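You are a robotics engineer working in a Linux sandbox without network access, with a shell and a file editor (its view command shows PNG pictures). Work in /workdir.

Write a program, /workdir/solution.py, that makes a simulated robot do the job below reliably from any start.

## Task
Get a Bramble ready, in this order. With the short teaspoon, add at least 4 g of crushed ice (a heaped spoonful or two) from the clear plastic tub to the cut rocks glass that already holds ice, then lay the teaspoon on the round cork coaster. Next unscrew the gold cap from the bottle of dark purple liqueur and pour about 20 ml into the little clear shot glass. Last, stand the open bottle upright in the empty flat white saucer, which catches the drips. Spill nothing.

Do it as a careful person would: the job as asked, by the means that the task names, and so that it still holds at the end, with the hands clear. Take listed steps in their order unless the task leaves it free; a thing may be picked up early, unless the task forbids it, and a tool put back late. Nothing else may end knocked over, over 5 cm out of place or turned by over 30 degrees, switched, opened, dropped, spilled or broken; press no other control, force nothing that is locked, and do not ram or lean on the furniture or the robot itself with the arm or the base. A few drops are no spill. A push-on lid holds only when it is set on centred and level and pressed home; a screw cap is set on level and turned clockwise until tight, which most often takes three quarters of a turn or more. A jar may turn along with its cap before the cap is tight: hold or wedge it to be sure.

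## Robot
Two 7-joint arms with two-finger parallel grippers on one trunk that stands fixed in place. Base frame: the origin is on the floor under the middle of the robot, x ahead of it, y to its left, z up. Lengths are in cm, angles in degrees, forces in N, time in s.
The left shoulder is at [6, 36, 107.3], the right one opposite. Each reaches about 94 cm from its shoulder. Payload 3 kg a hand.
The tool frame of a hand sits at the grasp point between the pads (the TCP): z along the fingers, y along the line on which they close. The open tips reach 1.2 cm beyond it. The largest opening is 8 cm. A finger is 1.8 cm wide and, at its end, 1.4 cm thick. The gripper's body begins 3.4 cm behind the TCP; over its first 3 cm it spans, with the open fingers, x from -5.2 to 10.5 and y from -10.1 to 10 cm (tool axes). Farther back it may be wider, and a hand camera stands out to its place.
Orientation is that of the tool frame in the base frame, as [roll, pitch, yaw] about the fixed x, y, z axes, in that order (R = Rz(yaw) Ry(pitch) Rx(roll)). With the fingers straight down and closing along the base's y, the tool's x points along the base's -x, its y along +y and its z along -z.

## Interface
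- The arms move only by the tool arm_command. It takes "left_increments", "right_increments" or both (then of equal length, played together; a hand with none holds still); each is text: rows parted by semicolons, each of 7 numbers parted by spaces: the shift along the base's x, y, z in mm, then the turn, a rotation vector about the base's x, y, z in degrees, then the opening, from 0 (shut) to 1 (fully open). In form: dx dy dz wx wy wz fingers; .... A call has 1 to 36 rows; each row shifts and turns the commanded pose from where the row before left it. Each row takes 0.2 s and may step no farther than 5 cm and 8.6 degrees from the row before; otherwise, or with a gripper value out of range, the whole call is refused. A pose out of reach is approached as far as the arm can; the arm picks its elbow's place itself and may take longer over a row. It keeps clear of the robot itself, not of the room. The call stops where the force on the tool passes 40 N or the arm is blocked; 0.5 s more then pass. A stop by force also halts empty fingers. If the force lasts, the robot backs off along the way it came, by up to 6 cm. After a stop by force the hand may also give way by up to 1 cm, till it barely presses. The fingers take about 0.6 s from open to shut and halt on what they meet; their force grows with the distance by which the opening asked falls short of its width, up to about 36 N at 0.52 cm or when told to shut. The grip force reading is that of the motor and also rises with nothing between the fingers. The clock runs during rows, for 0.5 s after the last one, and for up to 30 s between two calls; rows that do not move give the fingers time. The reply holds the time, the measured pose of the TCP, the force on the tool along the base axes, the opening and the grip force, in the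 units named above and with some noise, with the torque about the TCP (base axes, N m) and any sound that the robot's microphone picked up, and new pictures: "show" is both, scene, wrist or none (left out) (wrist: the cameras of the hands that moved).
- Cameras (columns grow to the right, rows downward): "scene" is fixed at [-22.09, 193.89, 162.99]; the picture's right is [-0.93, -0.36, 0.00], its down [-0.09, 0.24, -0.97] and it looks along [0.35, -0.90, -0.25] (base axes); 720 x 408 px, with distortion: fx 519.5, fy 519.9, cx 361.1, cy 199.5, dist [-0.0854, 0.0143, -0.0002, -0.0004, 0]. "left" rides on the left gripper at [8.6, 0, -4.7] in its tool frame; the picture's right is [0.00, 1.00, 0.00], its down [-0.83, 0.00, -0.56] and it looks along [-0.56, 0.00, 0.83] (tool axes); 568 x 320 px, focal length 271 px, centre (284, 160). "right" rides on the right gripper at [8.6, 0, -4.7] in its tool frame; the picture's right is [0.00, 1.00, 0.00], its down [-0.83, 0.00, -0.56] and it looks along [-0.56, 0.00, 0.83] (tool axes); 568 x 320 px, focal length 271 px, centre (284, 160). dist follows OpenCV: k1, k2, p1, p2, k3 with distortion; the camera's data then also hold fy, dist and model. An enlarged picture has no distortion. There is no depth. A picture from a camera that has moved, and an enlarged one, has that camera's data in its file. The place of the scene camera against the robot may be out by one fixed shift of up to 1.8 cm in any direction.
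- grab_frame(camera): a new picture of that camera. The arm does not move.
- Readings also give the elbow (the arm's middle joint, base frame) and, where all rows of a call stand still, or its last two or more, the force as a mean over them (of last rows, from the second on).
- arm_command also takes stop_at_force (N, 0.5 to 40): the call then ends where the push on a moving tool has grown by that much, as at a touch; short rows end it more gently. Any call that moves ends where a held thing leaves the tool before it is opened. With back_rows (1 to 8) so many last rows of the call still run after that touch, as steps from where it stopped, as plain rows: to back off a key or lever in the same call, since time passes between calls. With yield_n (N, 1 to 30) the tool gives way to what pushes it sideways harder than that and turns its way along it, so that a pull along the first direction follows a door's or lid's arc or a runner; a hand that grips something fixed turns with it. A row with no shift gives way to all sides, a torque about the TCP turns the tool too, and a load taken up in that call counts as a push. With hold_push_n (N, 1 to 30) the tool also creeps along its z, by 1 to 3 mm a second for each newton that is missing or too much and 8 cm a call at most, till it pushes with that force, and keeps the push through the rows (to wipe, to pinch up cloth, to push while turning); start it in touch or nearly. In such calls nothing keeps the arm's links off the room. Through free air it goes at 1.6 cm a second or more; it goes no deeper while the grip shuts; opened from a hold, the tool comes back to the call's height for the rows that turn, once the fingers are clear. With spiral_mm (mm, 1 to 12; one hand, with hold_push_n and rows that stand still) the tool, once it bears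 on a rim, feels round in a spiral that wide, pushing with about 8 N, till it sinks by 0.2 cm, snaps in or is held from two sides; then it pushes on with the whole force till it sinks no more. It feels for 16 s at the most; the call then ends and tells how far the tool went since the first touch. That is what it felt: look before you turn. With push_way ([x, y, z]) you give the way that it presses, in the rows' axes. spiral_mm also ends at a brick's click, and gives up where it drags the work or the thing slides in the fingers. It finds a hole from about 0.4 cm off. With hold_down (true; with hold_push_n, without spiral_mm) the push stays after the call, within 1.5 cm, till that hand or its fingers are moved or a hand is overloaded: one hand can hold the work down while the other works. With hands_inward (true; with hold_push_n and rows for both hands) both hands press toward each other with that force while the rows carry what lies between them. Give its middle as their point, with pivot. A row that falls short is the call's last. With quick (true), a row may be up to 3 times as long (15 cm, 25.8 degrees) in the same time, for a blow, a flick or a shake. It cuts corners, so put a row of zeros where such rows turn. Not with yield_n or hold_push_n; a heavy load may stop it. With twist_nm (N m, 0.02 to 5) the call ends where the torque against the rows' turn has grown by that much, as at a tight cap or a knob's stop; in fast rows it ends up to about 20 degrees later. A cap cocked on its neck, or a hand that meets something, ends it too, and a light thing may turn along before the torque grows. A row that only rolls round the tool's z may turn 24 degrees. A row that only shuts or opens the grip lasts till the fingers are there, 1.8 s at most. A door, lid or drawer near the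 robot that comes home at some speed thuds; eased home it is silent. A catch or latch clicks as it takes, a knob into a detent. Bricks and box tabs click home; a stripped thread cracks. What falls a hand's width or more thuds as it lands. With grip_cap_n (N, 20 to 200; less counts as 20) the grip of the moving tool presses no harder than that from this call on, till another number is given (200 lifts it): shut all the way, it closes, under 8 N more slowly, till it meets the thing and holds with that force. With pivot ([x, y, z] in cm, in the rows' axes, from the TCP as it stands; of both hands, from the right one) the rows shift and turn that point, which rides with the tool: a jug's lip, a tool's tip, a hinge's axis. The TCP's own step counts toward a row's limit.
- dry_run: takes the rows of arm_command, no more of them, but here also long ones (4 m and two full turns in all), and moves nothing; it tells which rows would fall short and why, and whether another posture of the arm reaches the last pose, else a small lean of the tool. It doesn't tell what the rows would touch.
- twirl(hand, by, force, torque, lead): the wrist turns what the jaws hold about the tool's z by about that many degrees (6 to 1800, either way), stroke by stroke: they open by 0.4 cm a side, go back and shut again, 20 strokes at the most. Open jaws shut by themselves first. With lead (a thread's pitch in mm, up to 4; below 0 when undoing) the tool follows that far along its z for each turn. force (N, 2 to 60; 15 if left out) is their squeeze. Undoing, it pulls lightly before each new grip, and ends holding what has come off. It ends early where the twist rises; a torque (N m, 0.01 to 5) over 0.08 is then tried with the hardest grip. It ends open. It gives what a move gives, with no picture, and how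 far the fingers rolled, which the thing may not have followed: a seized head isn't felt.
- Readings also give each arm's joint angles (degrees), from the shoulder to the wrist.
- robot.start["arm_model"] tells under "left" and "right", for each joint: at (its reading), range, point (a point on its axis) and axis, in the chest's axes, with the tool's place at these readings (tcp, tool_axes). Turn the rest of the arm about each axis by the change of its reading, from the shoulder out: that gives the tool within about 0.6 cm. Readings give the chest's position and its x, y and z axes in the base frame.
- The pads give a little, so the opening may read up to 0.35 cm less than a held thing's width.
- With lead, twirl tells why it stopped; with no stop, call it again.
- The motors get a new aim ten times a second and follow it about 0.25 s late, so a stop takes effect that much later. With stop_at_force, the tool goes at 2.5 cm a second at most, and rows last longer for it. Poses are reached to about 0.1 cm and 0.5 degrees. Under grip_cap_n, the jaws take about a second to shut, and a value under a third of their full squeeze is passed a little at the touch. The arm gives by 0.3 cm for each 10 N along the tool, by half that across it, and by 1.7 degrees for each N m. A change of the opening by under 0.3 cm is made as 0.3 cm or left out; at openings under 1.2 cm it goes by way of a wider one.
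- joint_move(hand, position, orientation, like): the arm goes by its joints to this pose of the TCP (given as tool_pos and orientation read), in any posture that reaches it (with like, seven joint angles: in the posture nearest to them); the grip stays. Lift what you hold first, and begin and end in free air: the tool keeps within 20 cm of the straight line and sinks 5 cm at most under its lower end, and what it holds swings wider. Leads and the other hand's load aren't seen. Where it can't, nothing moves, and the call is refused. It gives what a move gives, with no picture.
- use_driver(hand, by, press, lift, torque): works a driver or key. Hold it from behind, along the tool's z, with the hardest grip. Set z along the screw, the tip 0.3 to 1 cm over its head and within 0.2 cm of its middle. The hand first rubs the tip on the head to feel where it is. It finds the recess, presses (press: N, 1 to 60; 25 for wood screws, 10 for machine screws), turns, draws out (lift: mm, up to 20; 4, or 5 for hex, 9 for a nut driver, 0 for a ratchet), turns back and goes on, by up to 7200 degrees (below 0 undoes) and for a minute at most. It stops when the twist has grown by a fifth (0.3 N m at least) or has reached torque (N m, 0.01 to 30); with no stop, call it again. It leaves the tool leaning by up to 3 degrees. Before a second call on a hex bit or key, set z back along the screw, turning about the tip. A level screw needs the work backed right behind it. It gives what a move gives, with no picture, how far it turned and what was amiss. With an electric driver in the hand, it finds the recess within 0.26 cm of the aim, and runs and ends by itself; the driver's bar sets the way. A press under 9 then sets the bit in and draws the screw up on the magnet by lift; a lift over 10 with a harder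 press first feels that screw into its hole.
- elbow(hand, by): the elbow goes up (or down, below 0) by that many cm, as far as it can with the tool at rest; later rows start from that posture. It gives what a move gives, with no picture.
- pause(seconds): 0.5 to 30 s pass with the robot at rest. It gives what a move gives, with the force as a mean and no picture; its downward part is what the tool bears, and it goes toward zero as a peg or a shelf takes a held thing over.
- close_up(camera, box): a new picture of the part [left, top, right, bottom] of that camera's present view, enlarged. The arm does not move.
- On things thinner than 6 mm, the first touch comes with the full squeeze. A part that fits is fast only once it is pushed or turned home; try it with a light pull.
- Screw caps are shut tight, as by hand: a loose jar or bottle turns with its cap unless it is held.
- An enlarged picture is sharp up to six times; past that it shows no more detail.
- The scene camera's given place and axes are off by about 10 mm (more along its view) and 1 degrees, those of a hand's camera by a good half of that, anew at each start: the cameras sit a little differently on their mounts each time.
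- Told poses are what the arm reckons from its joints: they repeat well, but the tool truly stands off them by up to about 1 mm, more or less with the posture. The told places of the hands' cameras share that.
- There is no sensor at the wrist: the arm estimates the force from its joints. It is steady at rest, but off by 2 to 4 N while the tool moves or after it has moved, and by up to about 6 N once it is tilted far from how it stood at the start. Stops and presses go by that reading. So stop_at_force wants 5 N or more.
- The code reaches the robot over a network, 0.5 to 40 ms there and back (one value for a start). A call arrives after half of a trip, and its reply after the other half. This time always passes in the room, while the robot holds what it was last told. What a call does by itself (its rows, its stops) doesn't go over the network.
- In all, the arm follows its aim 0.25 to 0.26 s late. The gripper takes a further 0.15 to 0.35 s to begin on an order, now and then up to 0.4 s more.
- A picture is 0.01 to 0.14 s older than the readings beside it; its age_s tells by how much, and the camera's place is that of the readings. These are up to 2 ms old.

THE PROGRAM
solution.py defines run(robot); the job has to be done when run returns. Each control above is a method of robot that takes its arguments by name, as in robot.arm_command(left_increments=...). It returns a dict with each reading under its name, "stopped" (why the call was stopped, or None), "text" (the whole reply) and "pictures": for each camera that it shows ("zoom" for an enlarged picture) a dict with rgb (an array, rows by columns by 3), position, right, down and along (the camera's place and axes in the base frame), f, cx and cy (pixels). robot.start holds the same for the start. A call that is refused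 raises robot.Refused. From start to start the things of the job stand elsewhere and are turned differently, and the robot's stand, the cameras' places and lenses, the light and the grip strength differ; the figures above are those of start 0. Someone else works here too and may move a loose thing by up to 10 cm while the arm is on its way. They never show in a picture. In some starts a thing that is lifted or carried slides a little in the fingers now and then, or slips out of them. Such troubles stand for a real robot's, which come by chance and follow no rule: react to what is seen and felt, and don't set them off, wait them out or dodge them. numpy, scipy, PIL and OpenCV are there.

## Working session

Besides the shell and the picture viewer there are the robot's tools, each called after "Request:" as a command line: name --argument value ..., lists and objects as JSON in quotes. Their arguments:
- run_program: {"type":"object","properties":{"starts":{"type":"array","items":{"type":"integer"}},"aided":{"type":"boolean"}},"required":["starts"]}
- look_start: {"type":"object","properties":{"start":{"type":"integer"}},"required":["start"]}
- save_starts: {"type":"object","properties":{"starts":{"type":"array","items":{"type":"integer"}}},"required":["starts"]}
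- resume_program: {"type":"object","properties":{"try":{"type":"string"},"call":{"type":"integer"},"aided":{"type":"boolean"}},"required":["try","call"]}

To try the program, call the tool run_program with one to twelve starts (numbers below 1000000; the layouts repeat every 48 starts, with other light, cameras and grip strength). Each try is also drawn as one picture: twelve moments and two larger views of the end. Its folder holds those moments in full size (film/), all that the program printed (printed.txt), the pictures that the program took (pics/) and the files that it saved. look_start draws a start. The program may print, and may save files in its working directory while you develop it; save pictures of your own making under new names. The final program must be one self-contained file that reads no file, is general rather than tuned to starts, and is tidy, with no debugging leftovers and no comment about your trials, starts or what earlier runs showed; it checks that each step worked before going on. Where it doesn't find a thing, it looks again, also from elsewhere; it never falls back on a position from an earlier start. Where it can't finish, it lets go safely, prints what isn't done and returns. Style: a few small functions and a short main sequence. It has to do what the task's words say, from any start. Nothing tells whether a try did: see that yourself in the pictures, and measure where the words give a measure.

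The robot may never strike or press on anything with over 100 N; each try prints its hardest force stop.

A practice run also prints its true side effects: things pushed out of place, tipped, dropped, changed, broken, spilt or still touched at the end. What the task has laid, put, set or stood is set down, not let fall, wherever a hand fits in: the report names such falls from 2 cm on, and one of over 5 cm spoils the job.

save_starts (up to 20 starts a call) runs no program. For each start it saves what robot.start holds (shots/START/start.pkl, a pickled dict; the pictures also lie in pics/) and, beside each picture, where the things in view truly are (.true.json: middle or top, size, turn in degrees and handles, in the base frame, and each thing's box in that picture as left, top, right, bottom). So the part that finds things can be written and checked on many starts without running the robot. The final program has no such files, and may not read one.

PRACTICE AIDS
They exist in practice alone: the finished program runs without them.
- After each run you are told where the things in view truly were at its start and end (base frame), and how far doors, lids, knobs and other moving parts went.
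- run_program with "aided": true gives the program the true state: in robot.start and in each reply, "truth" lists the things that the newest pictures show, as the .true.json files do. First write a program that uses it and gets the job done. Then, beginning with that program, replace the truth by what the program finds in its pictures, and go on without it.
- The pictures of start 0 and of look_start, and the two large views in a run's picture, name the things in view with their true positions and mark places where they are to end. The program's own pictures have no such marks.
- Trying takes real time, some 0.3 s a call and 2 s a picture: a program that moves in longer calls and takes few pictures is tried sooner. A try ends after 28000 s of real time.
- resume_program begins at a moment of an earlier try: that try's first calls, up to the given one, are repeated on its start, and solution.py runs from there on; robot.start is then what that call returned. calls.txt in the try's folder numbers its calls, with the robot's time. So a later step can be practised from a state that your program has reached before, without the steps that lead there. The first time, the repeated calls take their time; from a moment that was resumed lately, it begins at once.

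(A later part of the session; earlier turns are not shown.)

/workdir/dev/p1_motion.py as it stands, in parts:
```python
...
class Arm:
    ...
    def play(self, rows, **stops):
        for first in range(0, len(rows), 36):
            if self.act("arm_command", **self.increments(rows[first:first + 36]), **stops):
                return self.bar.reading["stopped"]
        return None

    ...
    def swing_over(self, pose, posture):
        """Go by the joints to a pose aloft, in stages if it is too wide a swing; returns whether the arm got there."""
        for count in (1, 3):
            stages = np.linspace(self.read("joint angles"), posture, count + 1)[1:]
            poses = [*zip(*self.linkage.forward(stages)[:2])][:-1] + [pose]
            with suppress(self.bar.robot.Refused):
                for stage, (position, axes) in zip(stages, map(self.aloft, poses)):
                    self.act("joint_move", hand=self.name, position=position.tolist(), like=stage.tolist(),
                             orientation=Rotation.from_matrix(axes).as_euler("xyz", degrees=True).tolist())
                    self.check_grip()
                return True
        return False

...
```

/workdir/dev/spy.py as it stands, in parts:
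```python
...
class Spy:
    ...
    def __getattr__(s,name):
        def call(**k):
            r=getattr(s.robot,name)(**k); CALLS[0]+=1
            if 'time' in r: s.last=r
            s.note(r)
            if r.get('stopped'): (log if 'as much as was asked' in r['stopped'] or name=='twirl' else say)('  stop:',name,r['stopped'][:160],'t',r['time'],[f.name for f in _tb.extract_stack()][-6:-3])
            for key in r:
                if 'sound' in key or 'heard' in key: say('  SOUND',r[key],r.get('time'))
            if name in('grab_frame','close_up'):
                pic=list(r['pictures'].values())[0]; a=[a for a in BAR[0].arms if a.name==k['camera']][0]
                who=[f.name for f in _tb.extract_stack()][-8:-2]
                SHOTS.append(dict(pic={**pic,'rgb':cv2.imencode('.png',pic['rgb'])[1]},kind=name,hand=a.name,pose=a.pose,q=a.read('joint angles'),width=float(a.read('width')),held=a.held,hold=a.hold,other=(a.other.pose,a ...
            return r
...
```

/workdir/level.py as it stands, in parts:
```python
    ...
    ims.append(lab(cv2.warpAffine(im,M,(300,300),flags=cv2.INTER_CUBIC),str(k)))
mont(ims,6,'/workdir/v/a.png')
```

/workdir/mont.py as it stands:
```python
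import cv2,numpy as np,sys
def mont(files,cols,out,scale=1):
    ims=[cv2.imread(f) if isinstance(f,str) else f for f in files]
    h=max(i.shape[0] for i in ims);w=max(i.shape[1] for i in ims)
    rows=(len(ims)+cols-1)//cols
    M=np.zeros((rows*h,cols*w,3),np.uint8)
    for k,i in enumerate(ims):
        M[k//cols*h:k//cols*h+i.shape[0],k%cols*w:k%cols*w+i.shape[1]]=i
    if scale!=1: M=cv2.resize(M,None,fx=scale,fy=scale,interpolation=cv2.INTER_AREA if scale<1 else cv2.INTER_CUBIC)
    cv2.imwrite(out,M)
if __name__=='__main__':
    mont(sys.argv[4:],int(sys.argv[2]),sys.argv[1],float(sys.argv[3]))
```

View /workdir/runs/046_start88/film.png

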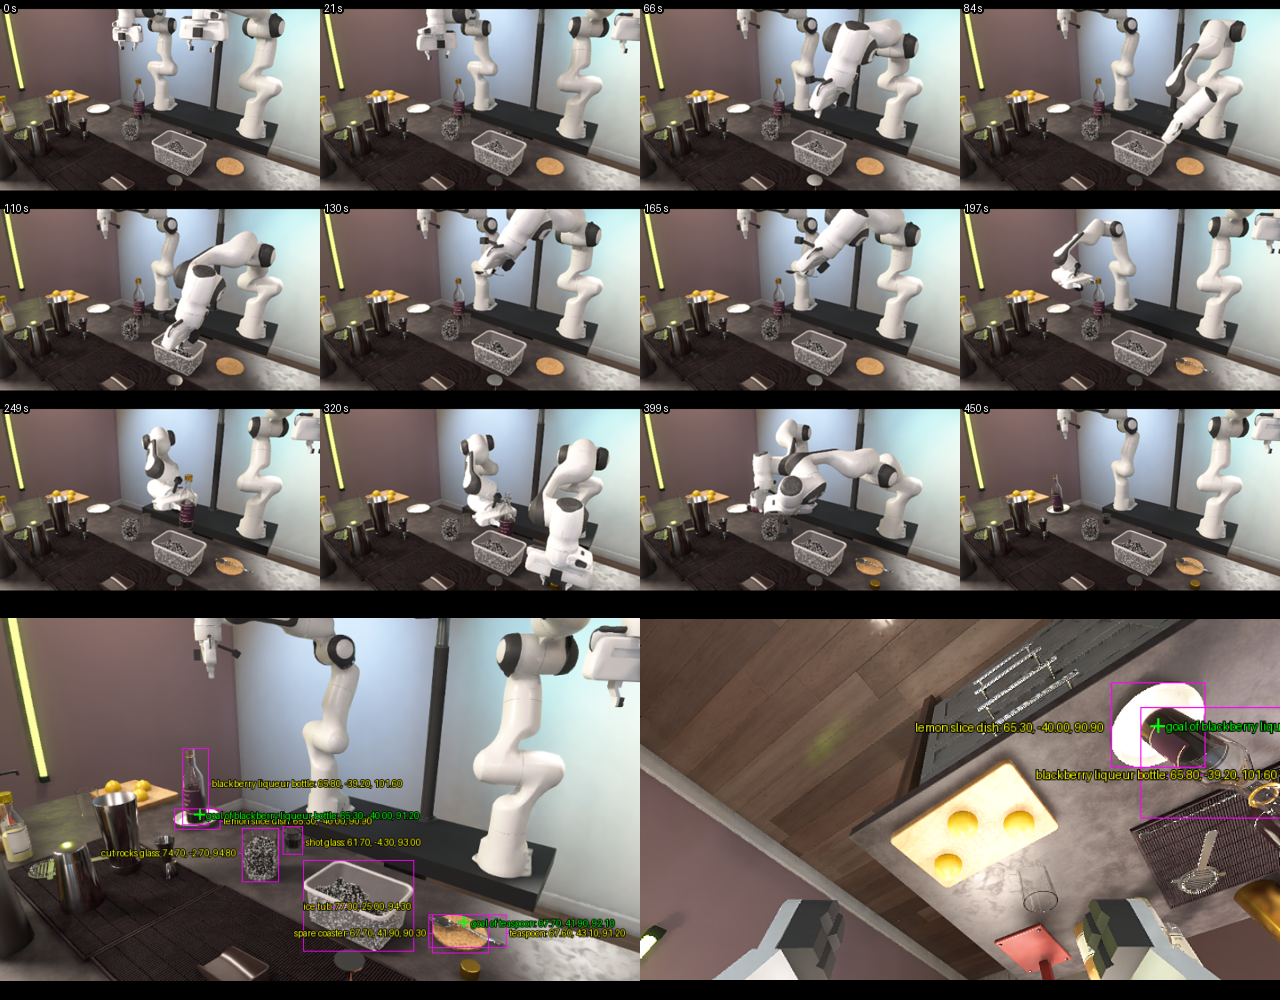

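Request:
run_program --starts '[97,98,99,100,101,102,103,104,105,106,107,108]'

```text
start 97: the program ran to its end; ended at 449 s after 336 calls; force stops 0; side effects: none; picture: runs/047_start97/film.png
truly, at the start (base frame, cm): teaspoon middle [50.2, 23.5, 90.7], turned 144.0 degrees; ice tub middle [67.0, 30.0, 94.3], turned 90.0 degrees; cut rocks glass middle [61.1, 10.9, 94.8], turned 101.0 degrees; spare coaster middle [57.8, 48.7, 90.3], turned 105.0 degrees; blackberry liqueur bottle middle [47.0, -4.4, 101.1], turned -173.0 degrees; shot glass middle [56.1, -4.7, 93.0], turned 146.0 degrees; lemon slice dish middle [57.3, -41.1, 90.9], turned -113.0 degrees; lid middle [47.0, -4.4, 111.6], turned -173.0 degrees
truly, at the end (base frame, cm): teaspoon middle [58.2, 49.4, 91.2], turned -120.0 degrees; ice tub middle [67.0, 30.0, 94.3], turned 90.0 degrees; cut rocks glass middle [61.1, 10.9, 94.8], turned 101.0 degrees; spare coaster middle [57.8, 48.7, 90.3], turned 105.0 degrees; blackberry liqueur bottle middle [57.3, -40.6, 101.6], turned 121.0 degrees; shot glass middle [56.1, -4.7, 93.0], turned 146.0 degrees; lemon slice dish middle [57.3, -41.1, 90.9], turned -113.0 degrees; lemon half middle [53.0, -70.0, 94.0], turned 140.0 degrees; lemon half middle [59.0, -61.5, 94.0], turned -170.0 degrees
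truly, parts that move: top bar drawer unit drawer slides from 0 (shut) to 475 (open) mm: 0 at the start, 0 to 0 on the way, 0 at the end
Done: the ice is in, and 19 ml are poured.

start 98: the program ran to its end; ended at 382 s after 300 calls; force stops 0; side effects: none; picture: runs/047_start98/film.png
truly, at the start (base frame, cm): teaspoon middle [59.9, 22.0, 90.7], turned -90.0 degrees; ice tub middle [77.0, 30.0, 94.3], turned 90.0 degrees; cut rocks glass middle [71.2, 9.9, 94.8], turned 172.0 degrees; spare coaster middle [58.8, 42.8, 90.3], turned 101.0 degrees; blackberry liqueur bottle middle [57.2, -6.3, 101.1], turned -95.0 degrees; shot glass middle [69.1, -0.4, 93.0], turned 55.0 degrees; lemon slice dish middle [68.3, -23.8, 90.9], turned 7.0 degrees; lid middle [57.2, -6.3, 111.6], turned -95.0 degrees
truly, at the end (base frame, cm): teaspoon middle [58.6, 43.5, 91.2], turned -81.0 degrees; ice tub middle [77.0, 30.0, 94.3], turned 90.0 degrees; cut rocks glass middle [71.2, 9.9, 94.8], turned 172.0 degrees; spare coaster middle [58.6, 42.8, 90.3], turned 101.0 degrees; blackberry liqueur bottle middle [68.1, -23.6, 101.6], turned -94.0 degrees; shot glass middle [69.1, -0.4, 93.0], turned 55.0 degrees; lemon slice dish middle [68.3, -23.8, 90.9], turned 7.0 degrees
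Done: the ice is in, and 18 ml are poured.

start 99: the program ran to its end; ended at 426 s after 319 calls; force stops 0; side effects: none; picture: runs/047_start99/film.png
truly, at the start (base frame, cm): teaspoon middle [51.8, 19.4, 90.7], turned -89.0 degrees; ice tub middle [67.0, 25.0, 94.3], turned 90.0 degrees; cut rocks glass middle [67.2, 8.2, 94.8], turned -180.0 degrees; spare coaster middle [56.3, 42.8, 90.3], turned -62.0 degrees; blackberry liqueur bottle middle [62.0, -19.7, 101.1], turned 141.0 degrees; shot glass middle [53.7, 3.1, 93.0], turned 38.0 degrees; lemon slice dish middle [56.5, -41.6, 90.9], turned 2.0 degrees; lid middle [62.0, -19.7, 111.6], turned 141.0 degrees; stemmed bell jigger middle [88.5, 37.3, 97.3], turned 90.0 degrees; bar mat middle [88.8, 18.0, 90.5], turned 90.0 degrees; ice scoop middle [92.3, 22.9, 93.3], turned -96.0 degrees
truly, at the end (base frame, cm): teaspoon middle [56.4, 43.5, 91.2], turned -101.0 degrees; ice tub middle [67.0, 25.0, 94.3], turned 90.0 degrees; cut rocks glass middle [67.2, 8.2, 94.8], turned -180.0 degrees; spare coaster middle [56.3, 42.8, 90.3], turned -62.0 degrees; blackberry liqueur bottle middle [56.4, -41.2, 101.6], turned 107.0 degrees; shot glass middle [53.7, 3.1, 93.0], turned 38.0 degrees; lemon slice dish middle [56.5, -41.6, 90.9], turned 2.0 degrees; lemon half middle [53.0, -75.0, 94.0], turned 140.0 degrees; lemon half middle [59.0, -66.5, 94.0], turned -170.0 degrees
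Done: the ice is in, and 20 ml are poured.

start 100: the program ran to its end; ended at 456 s after 337 calls; force stops 0; side effects: none; picture: runs/047_start100/film.png
truly, at the start (base frame, cm): teaspoon middle [58.5, 17.9, 90.7], turned -95.0 degrees; ice tub middle [72.0, 25.0, 94.3], turned 90.0 degrees; cut rocks glass middle [67.4, 2.0, 94.8], turned 37.0 degrees; spare coaster middle [57.5, 39.7, 90.3], turned 163.0 degrees; blackberry liqueur bottle middle [73.2, -19.6, 101.1], turned 167.0 degrees; shot glass middle [60.5, -12.5, 93.0], turned -45.0 degrees; lemon slice dish middle [54.4, -40.3, 90.9], turned 92.0 degrees; lid middle [73.2, -19.6, 111.6], turned 167.0 degrees; steel shaker middle [89.5, -27.5, 99.8], turned 90.0 degrees; spirit measure middle [84.5, -17.5, 95.4], turned 90.0 degrees; bar spoon middle [81.6, -34.5, 91.4], turned 91.0 degrees
truly, at the end (base frame, cm): teaspoon middle [57.5, 40.5, 91.2], turned -80.0 degrees; ice tub middle [72.0, 25.0, 94.3], turned 90.0 degrees; cut rocks glass middle [67.4, 2.0, 94.8], turned 37.0 degrees; spare coaster middle [57.5, 39.7, 90.3], turned 163.0 degrees; blackberry liqueur bottle middle [54.3, -40.2, 101.6], turned 151.0 degrees; shot glass middle [60.5, -12.5, 93.0], turned -45.0 degrees; lemon slice dish middle [54.4, -40.3, 90.9], turned 92.0 degrees; lemon half middle [58.0, -75.0, 94.0], turned 140.0 degrees
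Done: the ice is in, and 20 ml are poured.

start 101: the program ran to its end; ended at 631 s after 519 calls; force stops 0; side effects: none; picture: runs/047_start101/film.png
truly, at the start (base frame, cm): teaspoon middle [48.9, 21.9, 90.7], turned 149.0 degrees; ice tub middle [67.0, 20.0, 94.3], turned 90.0 degrees; cut rocks glass middle [64.4, 2.1, 94.8], turned 146.0 degrees; spare coaster middle [58.6, 36.8, 90.3], turned -115.0 degrees; blackberry liqueur bottle middle [50.0, -17.7, 101.1], turned -164.0 degrees; shot glass middle [56.5, -7.9, 93.0], turned -162.0 degrees; lemon slice dish middle [54.8, -42.8, 90.9], turned -60.0 degrees; lid middle [50.0, -17.7, 111.6], turned -164.0 degrees
truly, at the end (base frame, cm): teaspoon middle [58.6, 37.5, 91.2], turned -80.0 degrees; ice tub middle [67.0, 20.0, 94.3], turned 90.0 degrees; cut rocks glass middle [64.4, 2.1, 94.8], turned 146.0 degrees; spare coaster middle [58.6, 36.8, 90.3], turned -115.0 degrees; blackberry liqueur bottle middle [54.7, -42.9, 101.6], turned 150.0 degrees; shot glass middle [56.5, -7.9, 93.0], turned -162.0 degrees; lemon slice dish middle [54.8, -42.8, 90.9], turned -60.0 degrees; lemon half middle [59.0, -71.5, 94.0], turned -170.0 degrees
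Setback: the left arm did not get there: stopped in row 4 (left hand): the held thing left the tool; the commanded pose is now the measured one.
Setback: the bottle has slid in the fingers.
Setback: the shot glass is not under the bottle.
Setback: the shot glass has been moved.
Done: the ice is in, and 22 ml are poured.

start 102: the program ran to its end; ended at 544 s after 431 calls; force stops 0; side effects: none; picture: runs/047_start102/film.png
truly, at the start (base frame, cm): teaspoon middle [49.7, 23.7, 90.7], turned 117.0 degrees; ice tub middle [67.0, 30.0, 94.3], turned 90.0 degrees; cut rocks glass middle [65.2, 7.8, 94.8], turned -54.0 degrees; spare coaster middle [58.7, 49.2, 90.3], turned -10.0 degrees; blackberry liqueur bottle middle [69.4, -28.1, 101.1], turned 163.0 degrees; shot glass middle [54.0, 4.5, 93.0], turned 100.0 degrees; lemon slice dish middle [59.3, -10.2, 90.9], turned 106.0 degrees; lid middle [69.4, -28.1, 111.6], turned 163.0 degrees
truly, at the end (base frame, cm): teaspoon middle [58.7, 50.0, 91.2], turned -60.0 degrees; ice tub middle [67.0, 30.0, 94.3], turned 90.0 degrees; cut rocks glass middle [65.2, 7.8, 94.8], turned -54.0 degrees; spare coaster middle [59.0, 49.4, 90.3], turned -10.0 degrees; blackberry liqueur bottle middle [59.3, -10.3, 101.6], turned -156.0 degrees; shot glass middle [54.0, 4.5, 93.0], turned 100.0 degrees; lemon slice dish middle [59.3, -10.2, 90.9], turned 106.0 degrees; lemon half middle [53.0, -70.0, 94.0], turned 140.0 degrees; lemon half middle [59.0, -61.5, 94.0], turned -170.0 degrees
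Setback: the teaspoon does not stay in one place.
Done: the ice is in, and 21 ml are poured.

start 103: the program ran to its end; ended at 485 s after 354 calls; force stops 0; side effects: none; picture: runs/047_start103/film.png
truly, at the start (base frame, cm): teaspoon middle [55.2, 21.4, 90.7], turned -140.0 degrees; ice tub middle [72.0, 30.0, 94.3], turned 90.0 degrees; cut rocks glass middle [71.4, 4.9, 94.8], turned -22.0 degrees; spare coaster middle [56.9, 36.1, 90.3], turned 85.0 degrees; blackberry liqueur bottle middle [65.0, -34.9, 101.1], turned 64.0 degrees; shot glass middle [57.4, -1.2, 93.0], turned 88.0 degrees; lemon slice dish middle [63.5, -18.7, 90.9], turned 123.0 degrees; lid middle [65.0, -34.9, 111.6], turned 64.0 degrees
truly, at the end (base frame, cm): teaspoon middle [56.9, 36.7, 91.2], turned -80.0 degrees; ice tub middle [72.0, 30.0, 94.3], turned 90.0 degrees; cut rocks glass middle [71.4, 4.9, 94.8], turned -22.0 degrees; spare coaster middle [56.9, 36.1, 90.3], turned 85.0 degrees; blackberry liqueur bottle middle [63.7, -18.5, 101.6], turned 118.0 degrees; shot glass middle [57.4, -1.2, 93.0], turned 88.0 degrees; lemon slice dish middle [63.5, -18.7, 90.9], turned 123.0 degrees; lemon half middle [58.0, -70.0, 94.0], turned 140.0 degrees
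Done: the ice is in, and 19 ml are poured.

start 104: the program ran to its end; ended at 499 s after 347 calls; force stops 0; side effects: none; picture: runs/047_start104/film.png
truly, at the start (base frame, cm): teaspoon middle [46.9, -29.2, 90.7], turned -168.0 degrees; ice tub middle [65.0, -36.8, 94.3], turned 45.0 degrees; cut rocks glass middle [47.7, -46.3, 94.8], turned 54.0 degrees; spare coaster middle [63.1, -14.2, 90.3], turned -33.0 degrees; blackberry liqueur bottle middle [25.2, -52.3, 101.1], turned -161.0 degrees; shot glass middle [37.2, -44.1, 93.0], turned -124.0 degrees; lemon slice dish middle [9.0, -83.3, 90.9], turned -159.0 degrees; lid middle [25.2, -52.3, 111.6], turned -161.0 degrees
truly, at the end (base frame, cm): teaspoon middle [63.4, -13.5, 91.2], turned -99.0 degrees; ice tub middle [65.0, -36.8, 94.3], turned 45.0 degrees; cut rocks glass middle [47.7, -46.3, 94.8], turned 54.0 degrees; spare coaster middle [63.3, -14.3, 90.3], turned -33.0 degrees; blackberry liqueur bottle middle [9.5, -82.9, 101.6], turned -48.0 degrees; shot glass middle [37.2, -44.1, 93.0], turned -124.0 degrees; lemon slice dish middle [9.0, -83.3, 90.9], turned -159.0 degrees; spirit measure middle [43.8, -75.7, 95.4], turned 45.0 degrees; steel shaker middle [40.3, -86.3, 99.8], turned 45.0 degrees
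truly, parts that move: top bar drawer unit drawer slides from 0 (shut) to 475 (open) mm: 0 at the start, 0 to 0 on the way, 0 at the end
Setback: the left arm has no clear way.
Done: the ice is in, and 20 ml are poured.

start 105: the program ran to its end; ended at 455 s after 335 calls; force stops 0; side effects: none; picture: runs/047_start105/film.png
truly, at the start (base frame, cm): teaspoon middle [61.6, 29.8, 90.7], turned 148.0 degrees; ice tub middle [77.0, 25.0, 94.3], turned 90.0 degrees; cut rocks glass middle [72.2, 3.7, 94.8], turned 178.0 degrees; spare coaster middle [69.5, 43.7, 90.3], turned -93.0 degrees; blackberry liqueur bottle middle [58.2, -16.5, 101.1], turned -162.0 degrees; shot glass middle [69.8, -6.3, 93.0], turned -101.0 degrees; lemon slice dish middle [61.2, -46.2, 90.9], turned 59.0 degrees; lid middle [58.2, -16.5, 111.6], turned -162.0 degrees
truly, at the end (base frame, cm): teaspoon middle [69.6, 44.2, 91.2], turned -80.0 degrees; ice tub middle [77.0, 25.0, 94.3], turned 90.0 degrees; cut rocks glass middle [72.2, 3.7, 94.8], turned 178.0 degrees; spare coaster middle [69.5, 43.7, 90.3], turned -93.0 degrees; blackberry liqueur bottle middle [60.7, -46.3, 101.6], turned 150.0 degrees; shot glass middle [69.8, -6.3, 93.0], turned -101.0 degrees; lemon slice dish middle [61.2, -46.2, 90.9], turned 59.0 degrees
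truly, parts that move: top bar drawer unit drawer slides from 0 (shut) to 475 (open) mm: 0 at the start, 0 to 0 on the way, 0 at the end
Done: the ice is in, and 20 ml are poured.

start 106: the program ran to its end; ended at 481 s after 383 calls; force stops 0; side effects: none; picture: runs/047_start106/film.png
truly, at the start (base frame, cm): teaspoon middle [59.3, 21.4, 90.7], turned -121.0 degrees; ice tub middle [77.0, 25.0, 94.3], turned 90.0 degrees; cut rocks glass middle [75.9, 6.5, 94.8], turned -127.0 degrees; spare coaster middle [61.7, 39.7, 90.3], turned -66.0 degrees; blackberry liqueur bottle middle [78.9, -35.7, 101.1], turned -19.0 degrees; shot glass middle [70.3, -11.4, 93.0], turned -82.0 degrees; lemon slice dish middle [60.3, -46.3, 90.9], turned 109.0 degrees; lid middle [78.9, -35.7, 111.6], turned -19.0 degrees
truly, at the end (base frame, cm): teaspoon middle [61.9, 40.4, 91.2], turned -100.0 degrees; ice tub middle [77.0, 25.0, 94.3], turned 90.0 degrees; cut rocks glass middle [75.9, 6.5, 94.8], turned -127.0 degrees; spare coaster middle [61.7, 39.7, 90.3], turned -66.0 degrees; blackberry liqueur bottle middle [60.2, -45.9, 101.6], turned -19.0 degrees; shot glass middle [70.3, -11.4, 93.0], turned -82.0 degrees; lemon slice dish middle [60.3, -46.3, 90.9], turned 109.0 degrees
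truly, parts that move: top bar drawer unit drawer slides from 0 (shut) to 475 (open) mm: 0 at the start, 0 to 0 on the way, 0 at the end
Done: the ice is in, and 20 ml are poured.

start 107: the program ran to its end; ended at 411 s after 311 calls; force stops 0; side effects: none; picture: runs/047_start107/film.png
truly, at the start (base frame, cm): teaspoon middle [53.0, 10.8, 90.7], turned 109.0 degrees; ice tub middle [72.0, 20.0, 94.3], turned 90.0 degrees; cut rocks glass middle [68.2, -4.4, 94.8], turned 164.0 degrees; spare coaster middle [59.9, 36.7, 90.3], turned 90.0 degrees; blackberry liqueur bottle middle [70.3, -19.1, 101.1], turned 57.0 degrees; shot glass middle [57.6, -12.5, 93.0], turned 145.0 degrees; lemon slice dish middle [64.1, -35.6, 90.9], turned -117.0 degrees; lid middle [70.3, -19.1, 111.6], turned 57.0 degrees
truly, at the end (base frame, cm): teaspoon middle [59.8, 37.6, 91.2], turned -80.0 degrees; ice tub middle [72.0, 20.0, 94.3], turned 90.0 degrees; cut rocks glass middle [68.2, -4.4, 94.8], turned 164.0 degrees; spare coaster middle [59.9, 36.7, 90.3], turned 90.0 degrees; blackberry liqueur bottle middle [63.8, -35.2, 101.6], turned 49.0 degrees; shot glass middle [57.6, -12.5, 93.0], turned 145.0 degrees; lemon slice dish middle [64.1, -35.6, 90.9], turned -117.0 degrees
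Done: the ice is in, and 21 ml are poured.

start 108: the program ran to its end; ended at 519 s after 387 calls; force stops 0; side effects: none; picture: runs/047_start108/film.png
truly, at the start (base frame, cm): teaspoon middle [59.4, 31.9, 90.7], turned 123.0 degrees; ice tub middle [75.0, 29.9, 94.3], turned -91.0 degrees; cut rocks glass middle [73.6, 12.6, 94.8], turned 88.0 degrees; spare coaster middle [63.3, 49.9, 90.3], turned -19.0 degrees; blackberry liqueur bottle middle [79.4, -18.3, 101.1], turned 15.0 degrees; shot glass middle [64.4, 2.5, 93.0], turned 134.0 degrees; lemon slice dish middle [65.2, -40.6, 90.9], turned -1.0 degrees; lid middle [79.4, -18.3, 111.6], turned 15.0 degrees
truly, at the end (base frame, cm): teaspoon middle [71.1, 45.0, 91.2], turned -40.0 degrees; ice tub middle [75.0, 29.9, 94.3], turned -91.0 degrees; cut rocks glass middle [73.6, 12.6, 94.8], turned 88.0 degrees; spare coaster middle [71.7, 44.7, 90.3], turned -16.0 degrees; blackberry liqueur bottle middle [65.5, -39.9, 101.6], turned 0.0 degrees; shot glass middle [64.4, 2.5, 93.0], turned 134.0 degrees; lemon slice dish middle [65.2, -40.6, 90.9], turned -1.0 degrees
truly, parts that move: kitchen scale tare button slides from 0 (shut) to 2 (open) mm: -0 at the start, -0 to -0 on the way, -0 at the end; top bar drawer unit drawer slides from 0 (shut) to 475 (open) mm: 0 at the start, 0 to 0 on the way, 0 at the end
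Setback: the right arm did not get there: stopped in row 6 (right hand): the held thing left the tool; the commanded pose is now the measured one.
Done: the ice is in, and 19 ml are poured.
```

```bash
cd /workdir && python3 level.py 047; cp v/a.png v/lev.png; cat > lastpics.py <<'E'
import sys,glob,cv2
from mont import mont
run,pat,a,b,cols=sys.argv[1:6]
F=[f for f in sorted(glob.glob(f'/workdir/runs/{run}/pics/*.png'),key=lambda f:int(f.split('/')[-1].split('_')[0])) if any(p in f.split('/')[-1] for p in pat.split(',')) and int(a)<=int(f.split('/')[-1].split('_')[0])<=int(b)]
F=F[::int(sys.argv[6]) if len(sys.argv)>6 else 1]
def L(f):
    im=cv2.imread(f); k=min(426/im.shape[1],240/im.shape[0]); im=cv2.resize(im,None,fx=k,fy=k,interpolation=cv2.INTER_AREA)
    im=cv2.copyMakeBorder(im,0,240-im.shape[0],0,426-im.shape[1],0); cv2.putText(im,f.split('/')[-1][:-4],(3,14),0,.5,(0,255,0),1); return im
mont([L(f) for f in F],int(cols),'/workdir/v/a.png')
E
ls runs/047_start101/pics | grep png | sort -n | tr '\n' ' ' | sed 's/.png//g;s/_zoom/z/g;s/_left/L/g;s/_right/R/g'; echo; ls runs/047_start108/pics | grep png | sort -n | tr '\n' ' ' | sed 's/.png//g;s/_zoom/z/g;s/_left/L/g;s/_right/R/g'
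```

```text
97 dz 0.22 fit 0.82 [ 2.6  5.1  8.7 11.8 14.6 16.3 17.9 19.2 19.7] ['19']
98 dz 0.27 fit 0.81 [ 0.  16.3  4.4  5.4  8.7 12.2 14.6 18.8 18.8] ['18']
99 dz -0.33 fit 0.85 [ 0.   5.1  9.5 11.8 14.6 16.3 17.9 19.2 19.2] ['20']
100 dz 0.33 fit 0.84 [ 8.  10.2 12.2 13.8 15.4 16.7 17.9 21.  21. ] ['20']
101 dz 0.20 fit 0.37 [ 0.   0.  18.4  4.  10.6 13.4 16.7 19.2 23.2] ['22']
102 dz 0.27 fit 0.80 [11.4 13.  14.6 15.8 16.3 17.1 17.9 20.1 21. ] ['21']
103 dz -0.09 fit 0.65 [ 2.6  3.7  6.9 10.2 12.6 14.6 17.1 18.4 19.2] ['19']
104 dz -0.67 fit 0.65 [ 5.1  6.5  8.3 11.4 13.8 15.8 17.5 19.2 19.7] ['20']
105 dz -0.20 fit 0.75 [ 9.1 11.4 13.  14.2 14.6 15.4 17.1 18.8 19.2] ['20']
106 dz -0.20 fit 0.75 [ 5.1  6.9  9.1  9.8 10.6 13.  16.7 18.4 18.8] ['20']
107 dz -0.47 fit 0.56 [ 0.   5.1  5.1  7.2 11.8 15.4 17.9 20.1 21. ] ['21']
108 dz 0.38 fit 0.75 [ 6.9  9.1 10.6 12.6 15.  17.5 17.9 20.1 20.1] ['19']
000L 000R 000_scene 001L 002R 007L 011L 016L 024R 028R 033R 041L 051L 052z 055z 063L 065L 074L 081L 083L 091L 115L 117L 125L 143L 159L 160z 162z 170L 172L 179L 185L 192L 194L 201L 202L 207L 210L 216L 219L 225L 227L 231L 234L 241L 243L 249L 250L 264R 266R 268R 299R 301R 303R 316L 318L 332L 342L 354L 372L 383L 384z 394z 396z 397z 399z 401z 403z 405z 407z 409z 411z 413z 415z 417z 419z 421z 423z 425z 427z 445L 456L 457z 467z 469z 470z 472z 474z 476z 478z 480z 482z 484z 486z 488z 490z 492z 494z 496z 498z 500z 502z 504z 506z 508z 510z 512z 514z 516z 519z 521z 523z 525z 527z 529z 531z 534z 547L 553R 554L 
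000L 000R 000_scene 001L 002R 007L 011L 016L 024R 028R 033R 041L 051L 052z 055z 063L 065L 075L 100L 102L 109L 116L 123L 125L 132L 133L 138L 141L 148L 150L 157L 158L 163L 166L 173L 179L 181L 188L 189L 203R 205R 207R 226R 241R 243R 245R 258L 260L 276L 285L 297L 298z 308z 310z 311z 313z 315z 317z 319z 321z 323z 325z 327z 329z 331z 333z 335z 337z 339z 341z 343z 345z 347z 349z 351z 354z 356z 358z 360z 362z 364z 366z 368z 370z 372z 374z 376z 378z 380z 382z 384z 386z 388z 390z 392z 395z 409L 414R 415L 
```

View /workdir/v/lev.png

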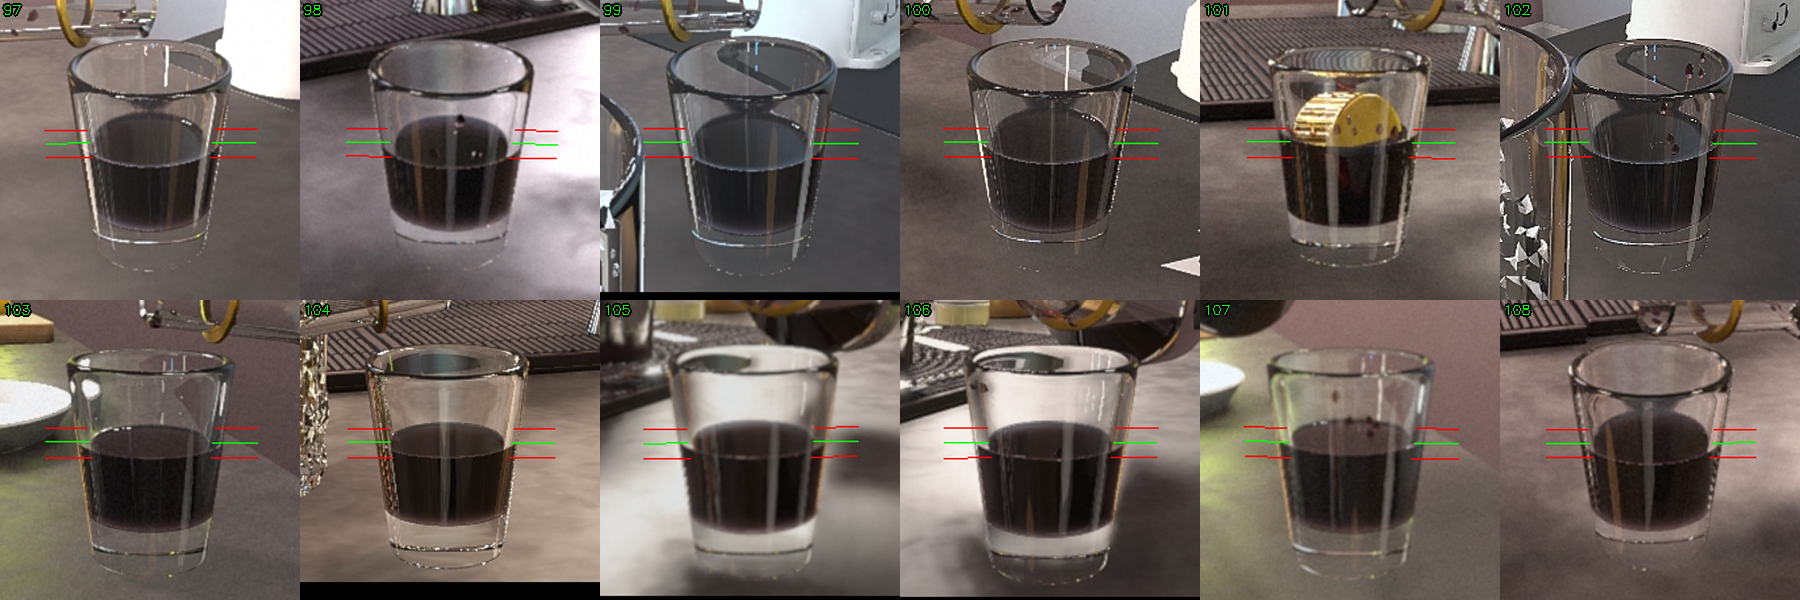

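```bash
cd /workdir && python3 lastpics.py 047_start101 left,right,zoom 264 397 4; awk '$1>=225 && $1<=350 {printf "%s:%s:%s ",$1,$2,$4}' runs/047_start101/calls.txt | sed 's/arm_command/A/g;s/dry_run/d/g;s/joint_move/J/g;s/grab_frame/G/g'
```

```text
225:306.7:J 226:306.7:d 227:307.4:A 228:308.1:A 229:311.3:J 230:311.3:d 231:312.6:A 232:312.6:G 233:313.9:A 234:313.9:G 235:315.1:A 236:315.1:G 237:318.0:A 238:319.7:A 239:321.6:d 240:323.6:A 241:324.7:A 242:325.9:A 243:328.4:A 244:329.2:J 245:329.2:d 246:329.9:A 247:330.0:d 248:331.3:A 249:334.1:J 250:334.2:d 251:334.9:A 252:335.7:J 253:335.7:d 254:336.4:A 255:337.2:J 256:337.3:d 257:338.0:A 258:338.8:J 259:338.8:d 260:339.5:A 261:340.3:A 262:343.7:J 263:343.8:d 264:345.1:A 265:345.1:G 266:346.4:A 267:346.4:G 268:347.4:A 269:347.5:G 270:350.3:A 271:351.9:A 272:353.7:d 273:357.5:A 274:360.6:A 275:364.3:A 276:365.0:A 277:366.1:A 278:369.4:J 279:369.4:d 280:370.9:A 281:370.9:G 282:373.3:A 283:373.3:G 284:374.5:A 285:378.6:A 286:403.0:twirl 287:405.1:A 288:406.0:d 289:412.1:A 290:413.2:A 291:417.3:A 292:418.5:A 293:421.4:A 294:422.7:A 295:422.7:G 296:423.0:d 297:425.2:A 298:427.0:J 299:427.0:d 300:427.7:A 301:432.2:J 302:432.3:d 303:433.4:A 304:433.4:G 305:433.6:d 306:435.0:A 307:438.4:J 308:438.4:d 309:439.1:A 310:440.0:d 311:448.4:A 312:452.9:J 313:452.9:d 314:454.8:A 315:454.8:G 316:455.9:A 317:455.9:d 318:457.2:A 319:460.5:J 320:460.5:d 321:462.0:A 322:464.9:A 323:465.9:J 324:465.9:d 325:466.6:A 326:467.4:J 327:467.4:d 328:468.1:A 329:471.7:J 330:471.7:d 331:473.0:A 332:473.0:G 333:473.4:d 334:474.7:A 335:477.3:J 336:477.3:d 337:478.1:A 338:478.9:d 339:483.4:A 340:487.8:J 341:487.8:d 342:489.7:A 343:489.7:G 344:490.1:close_up 345:490.1:d 346:491.5:A 347:494.7:J 348:494.7:d 349:496.2:A 350:498.5:J 
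```

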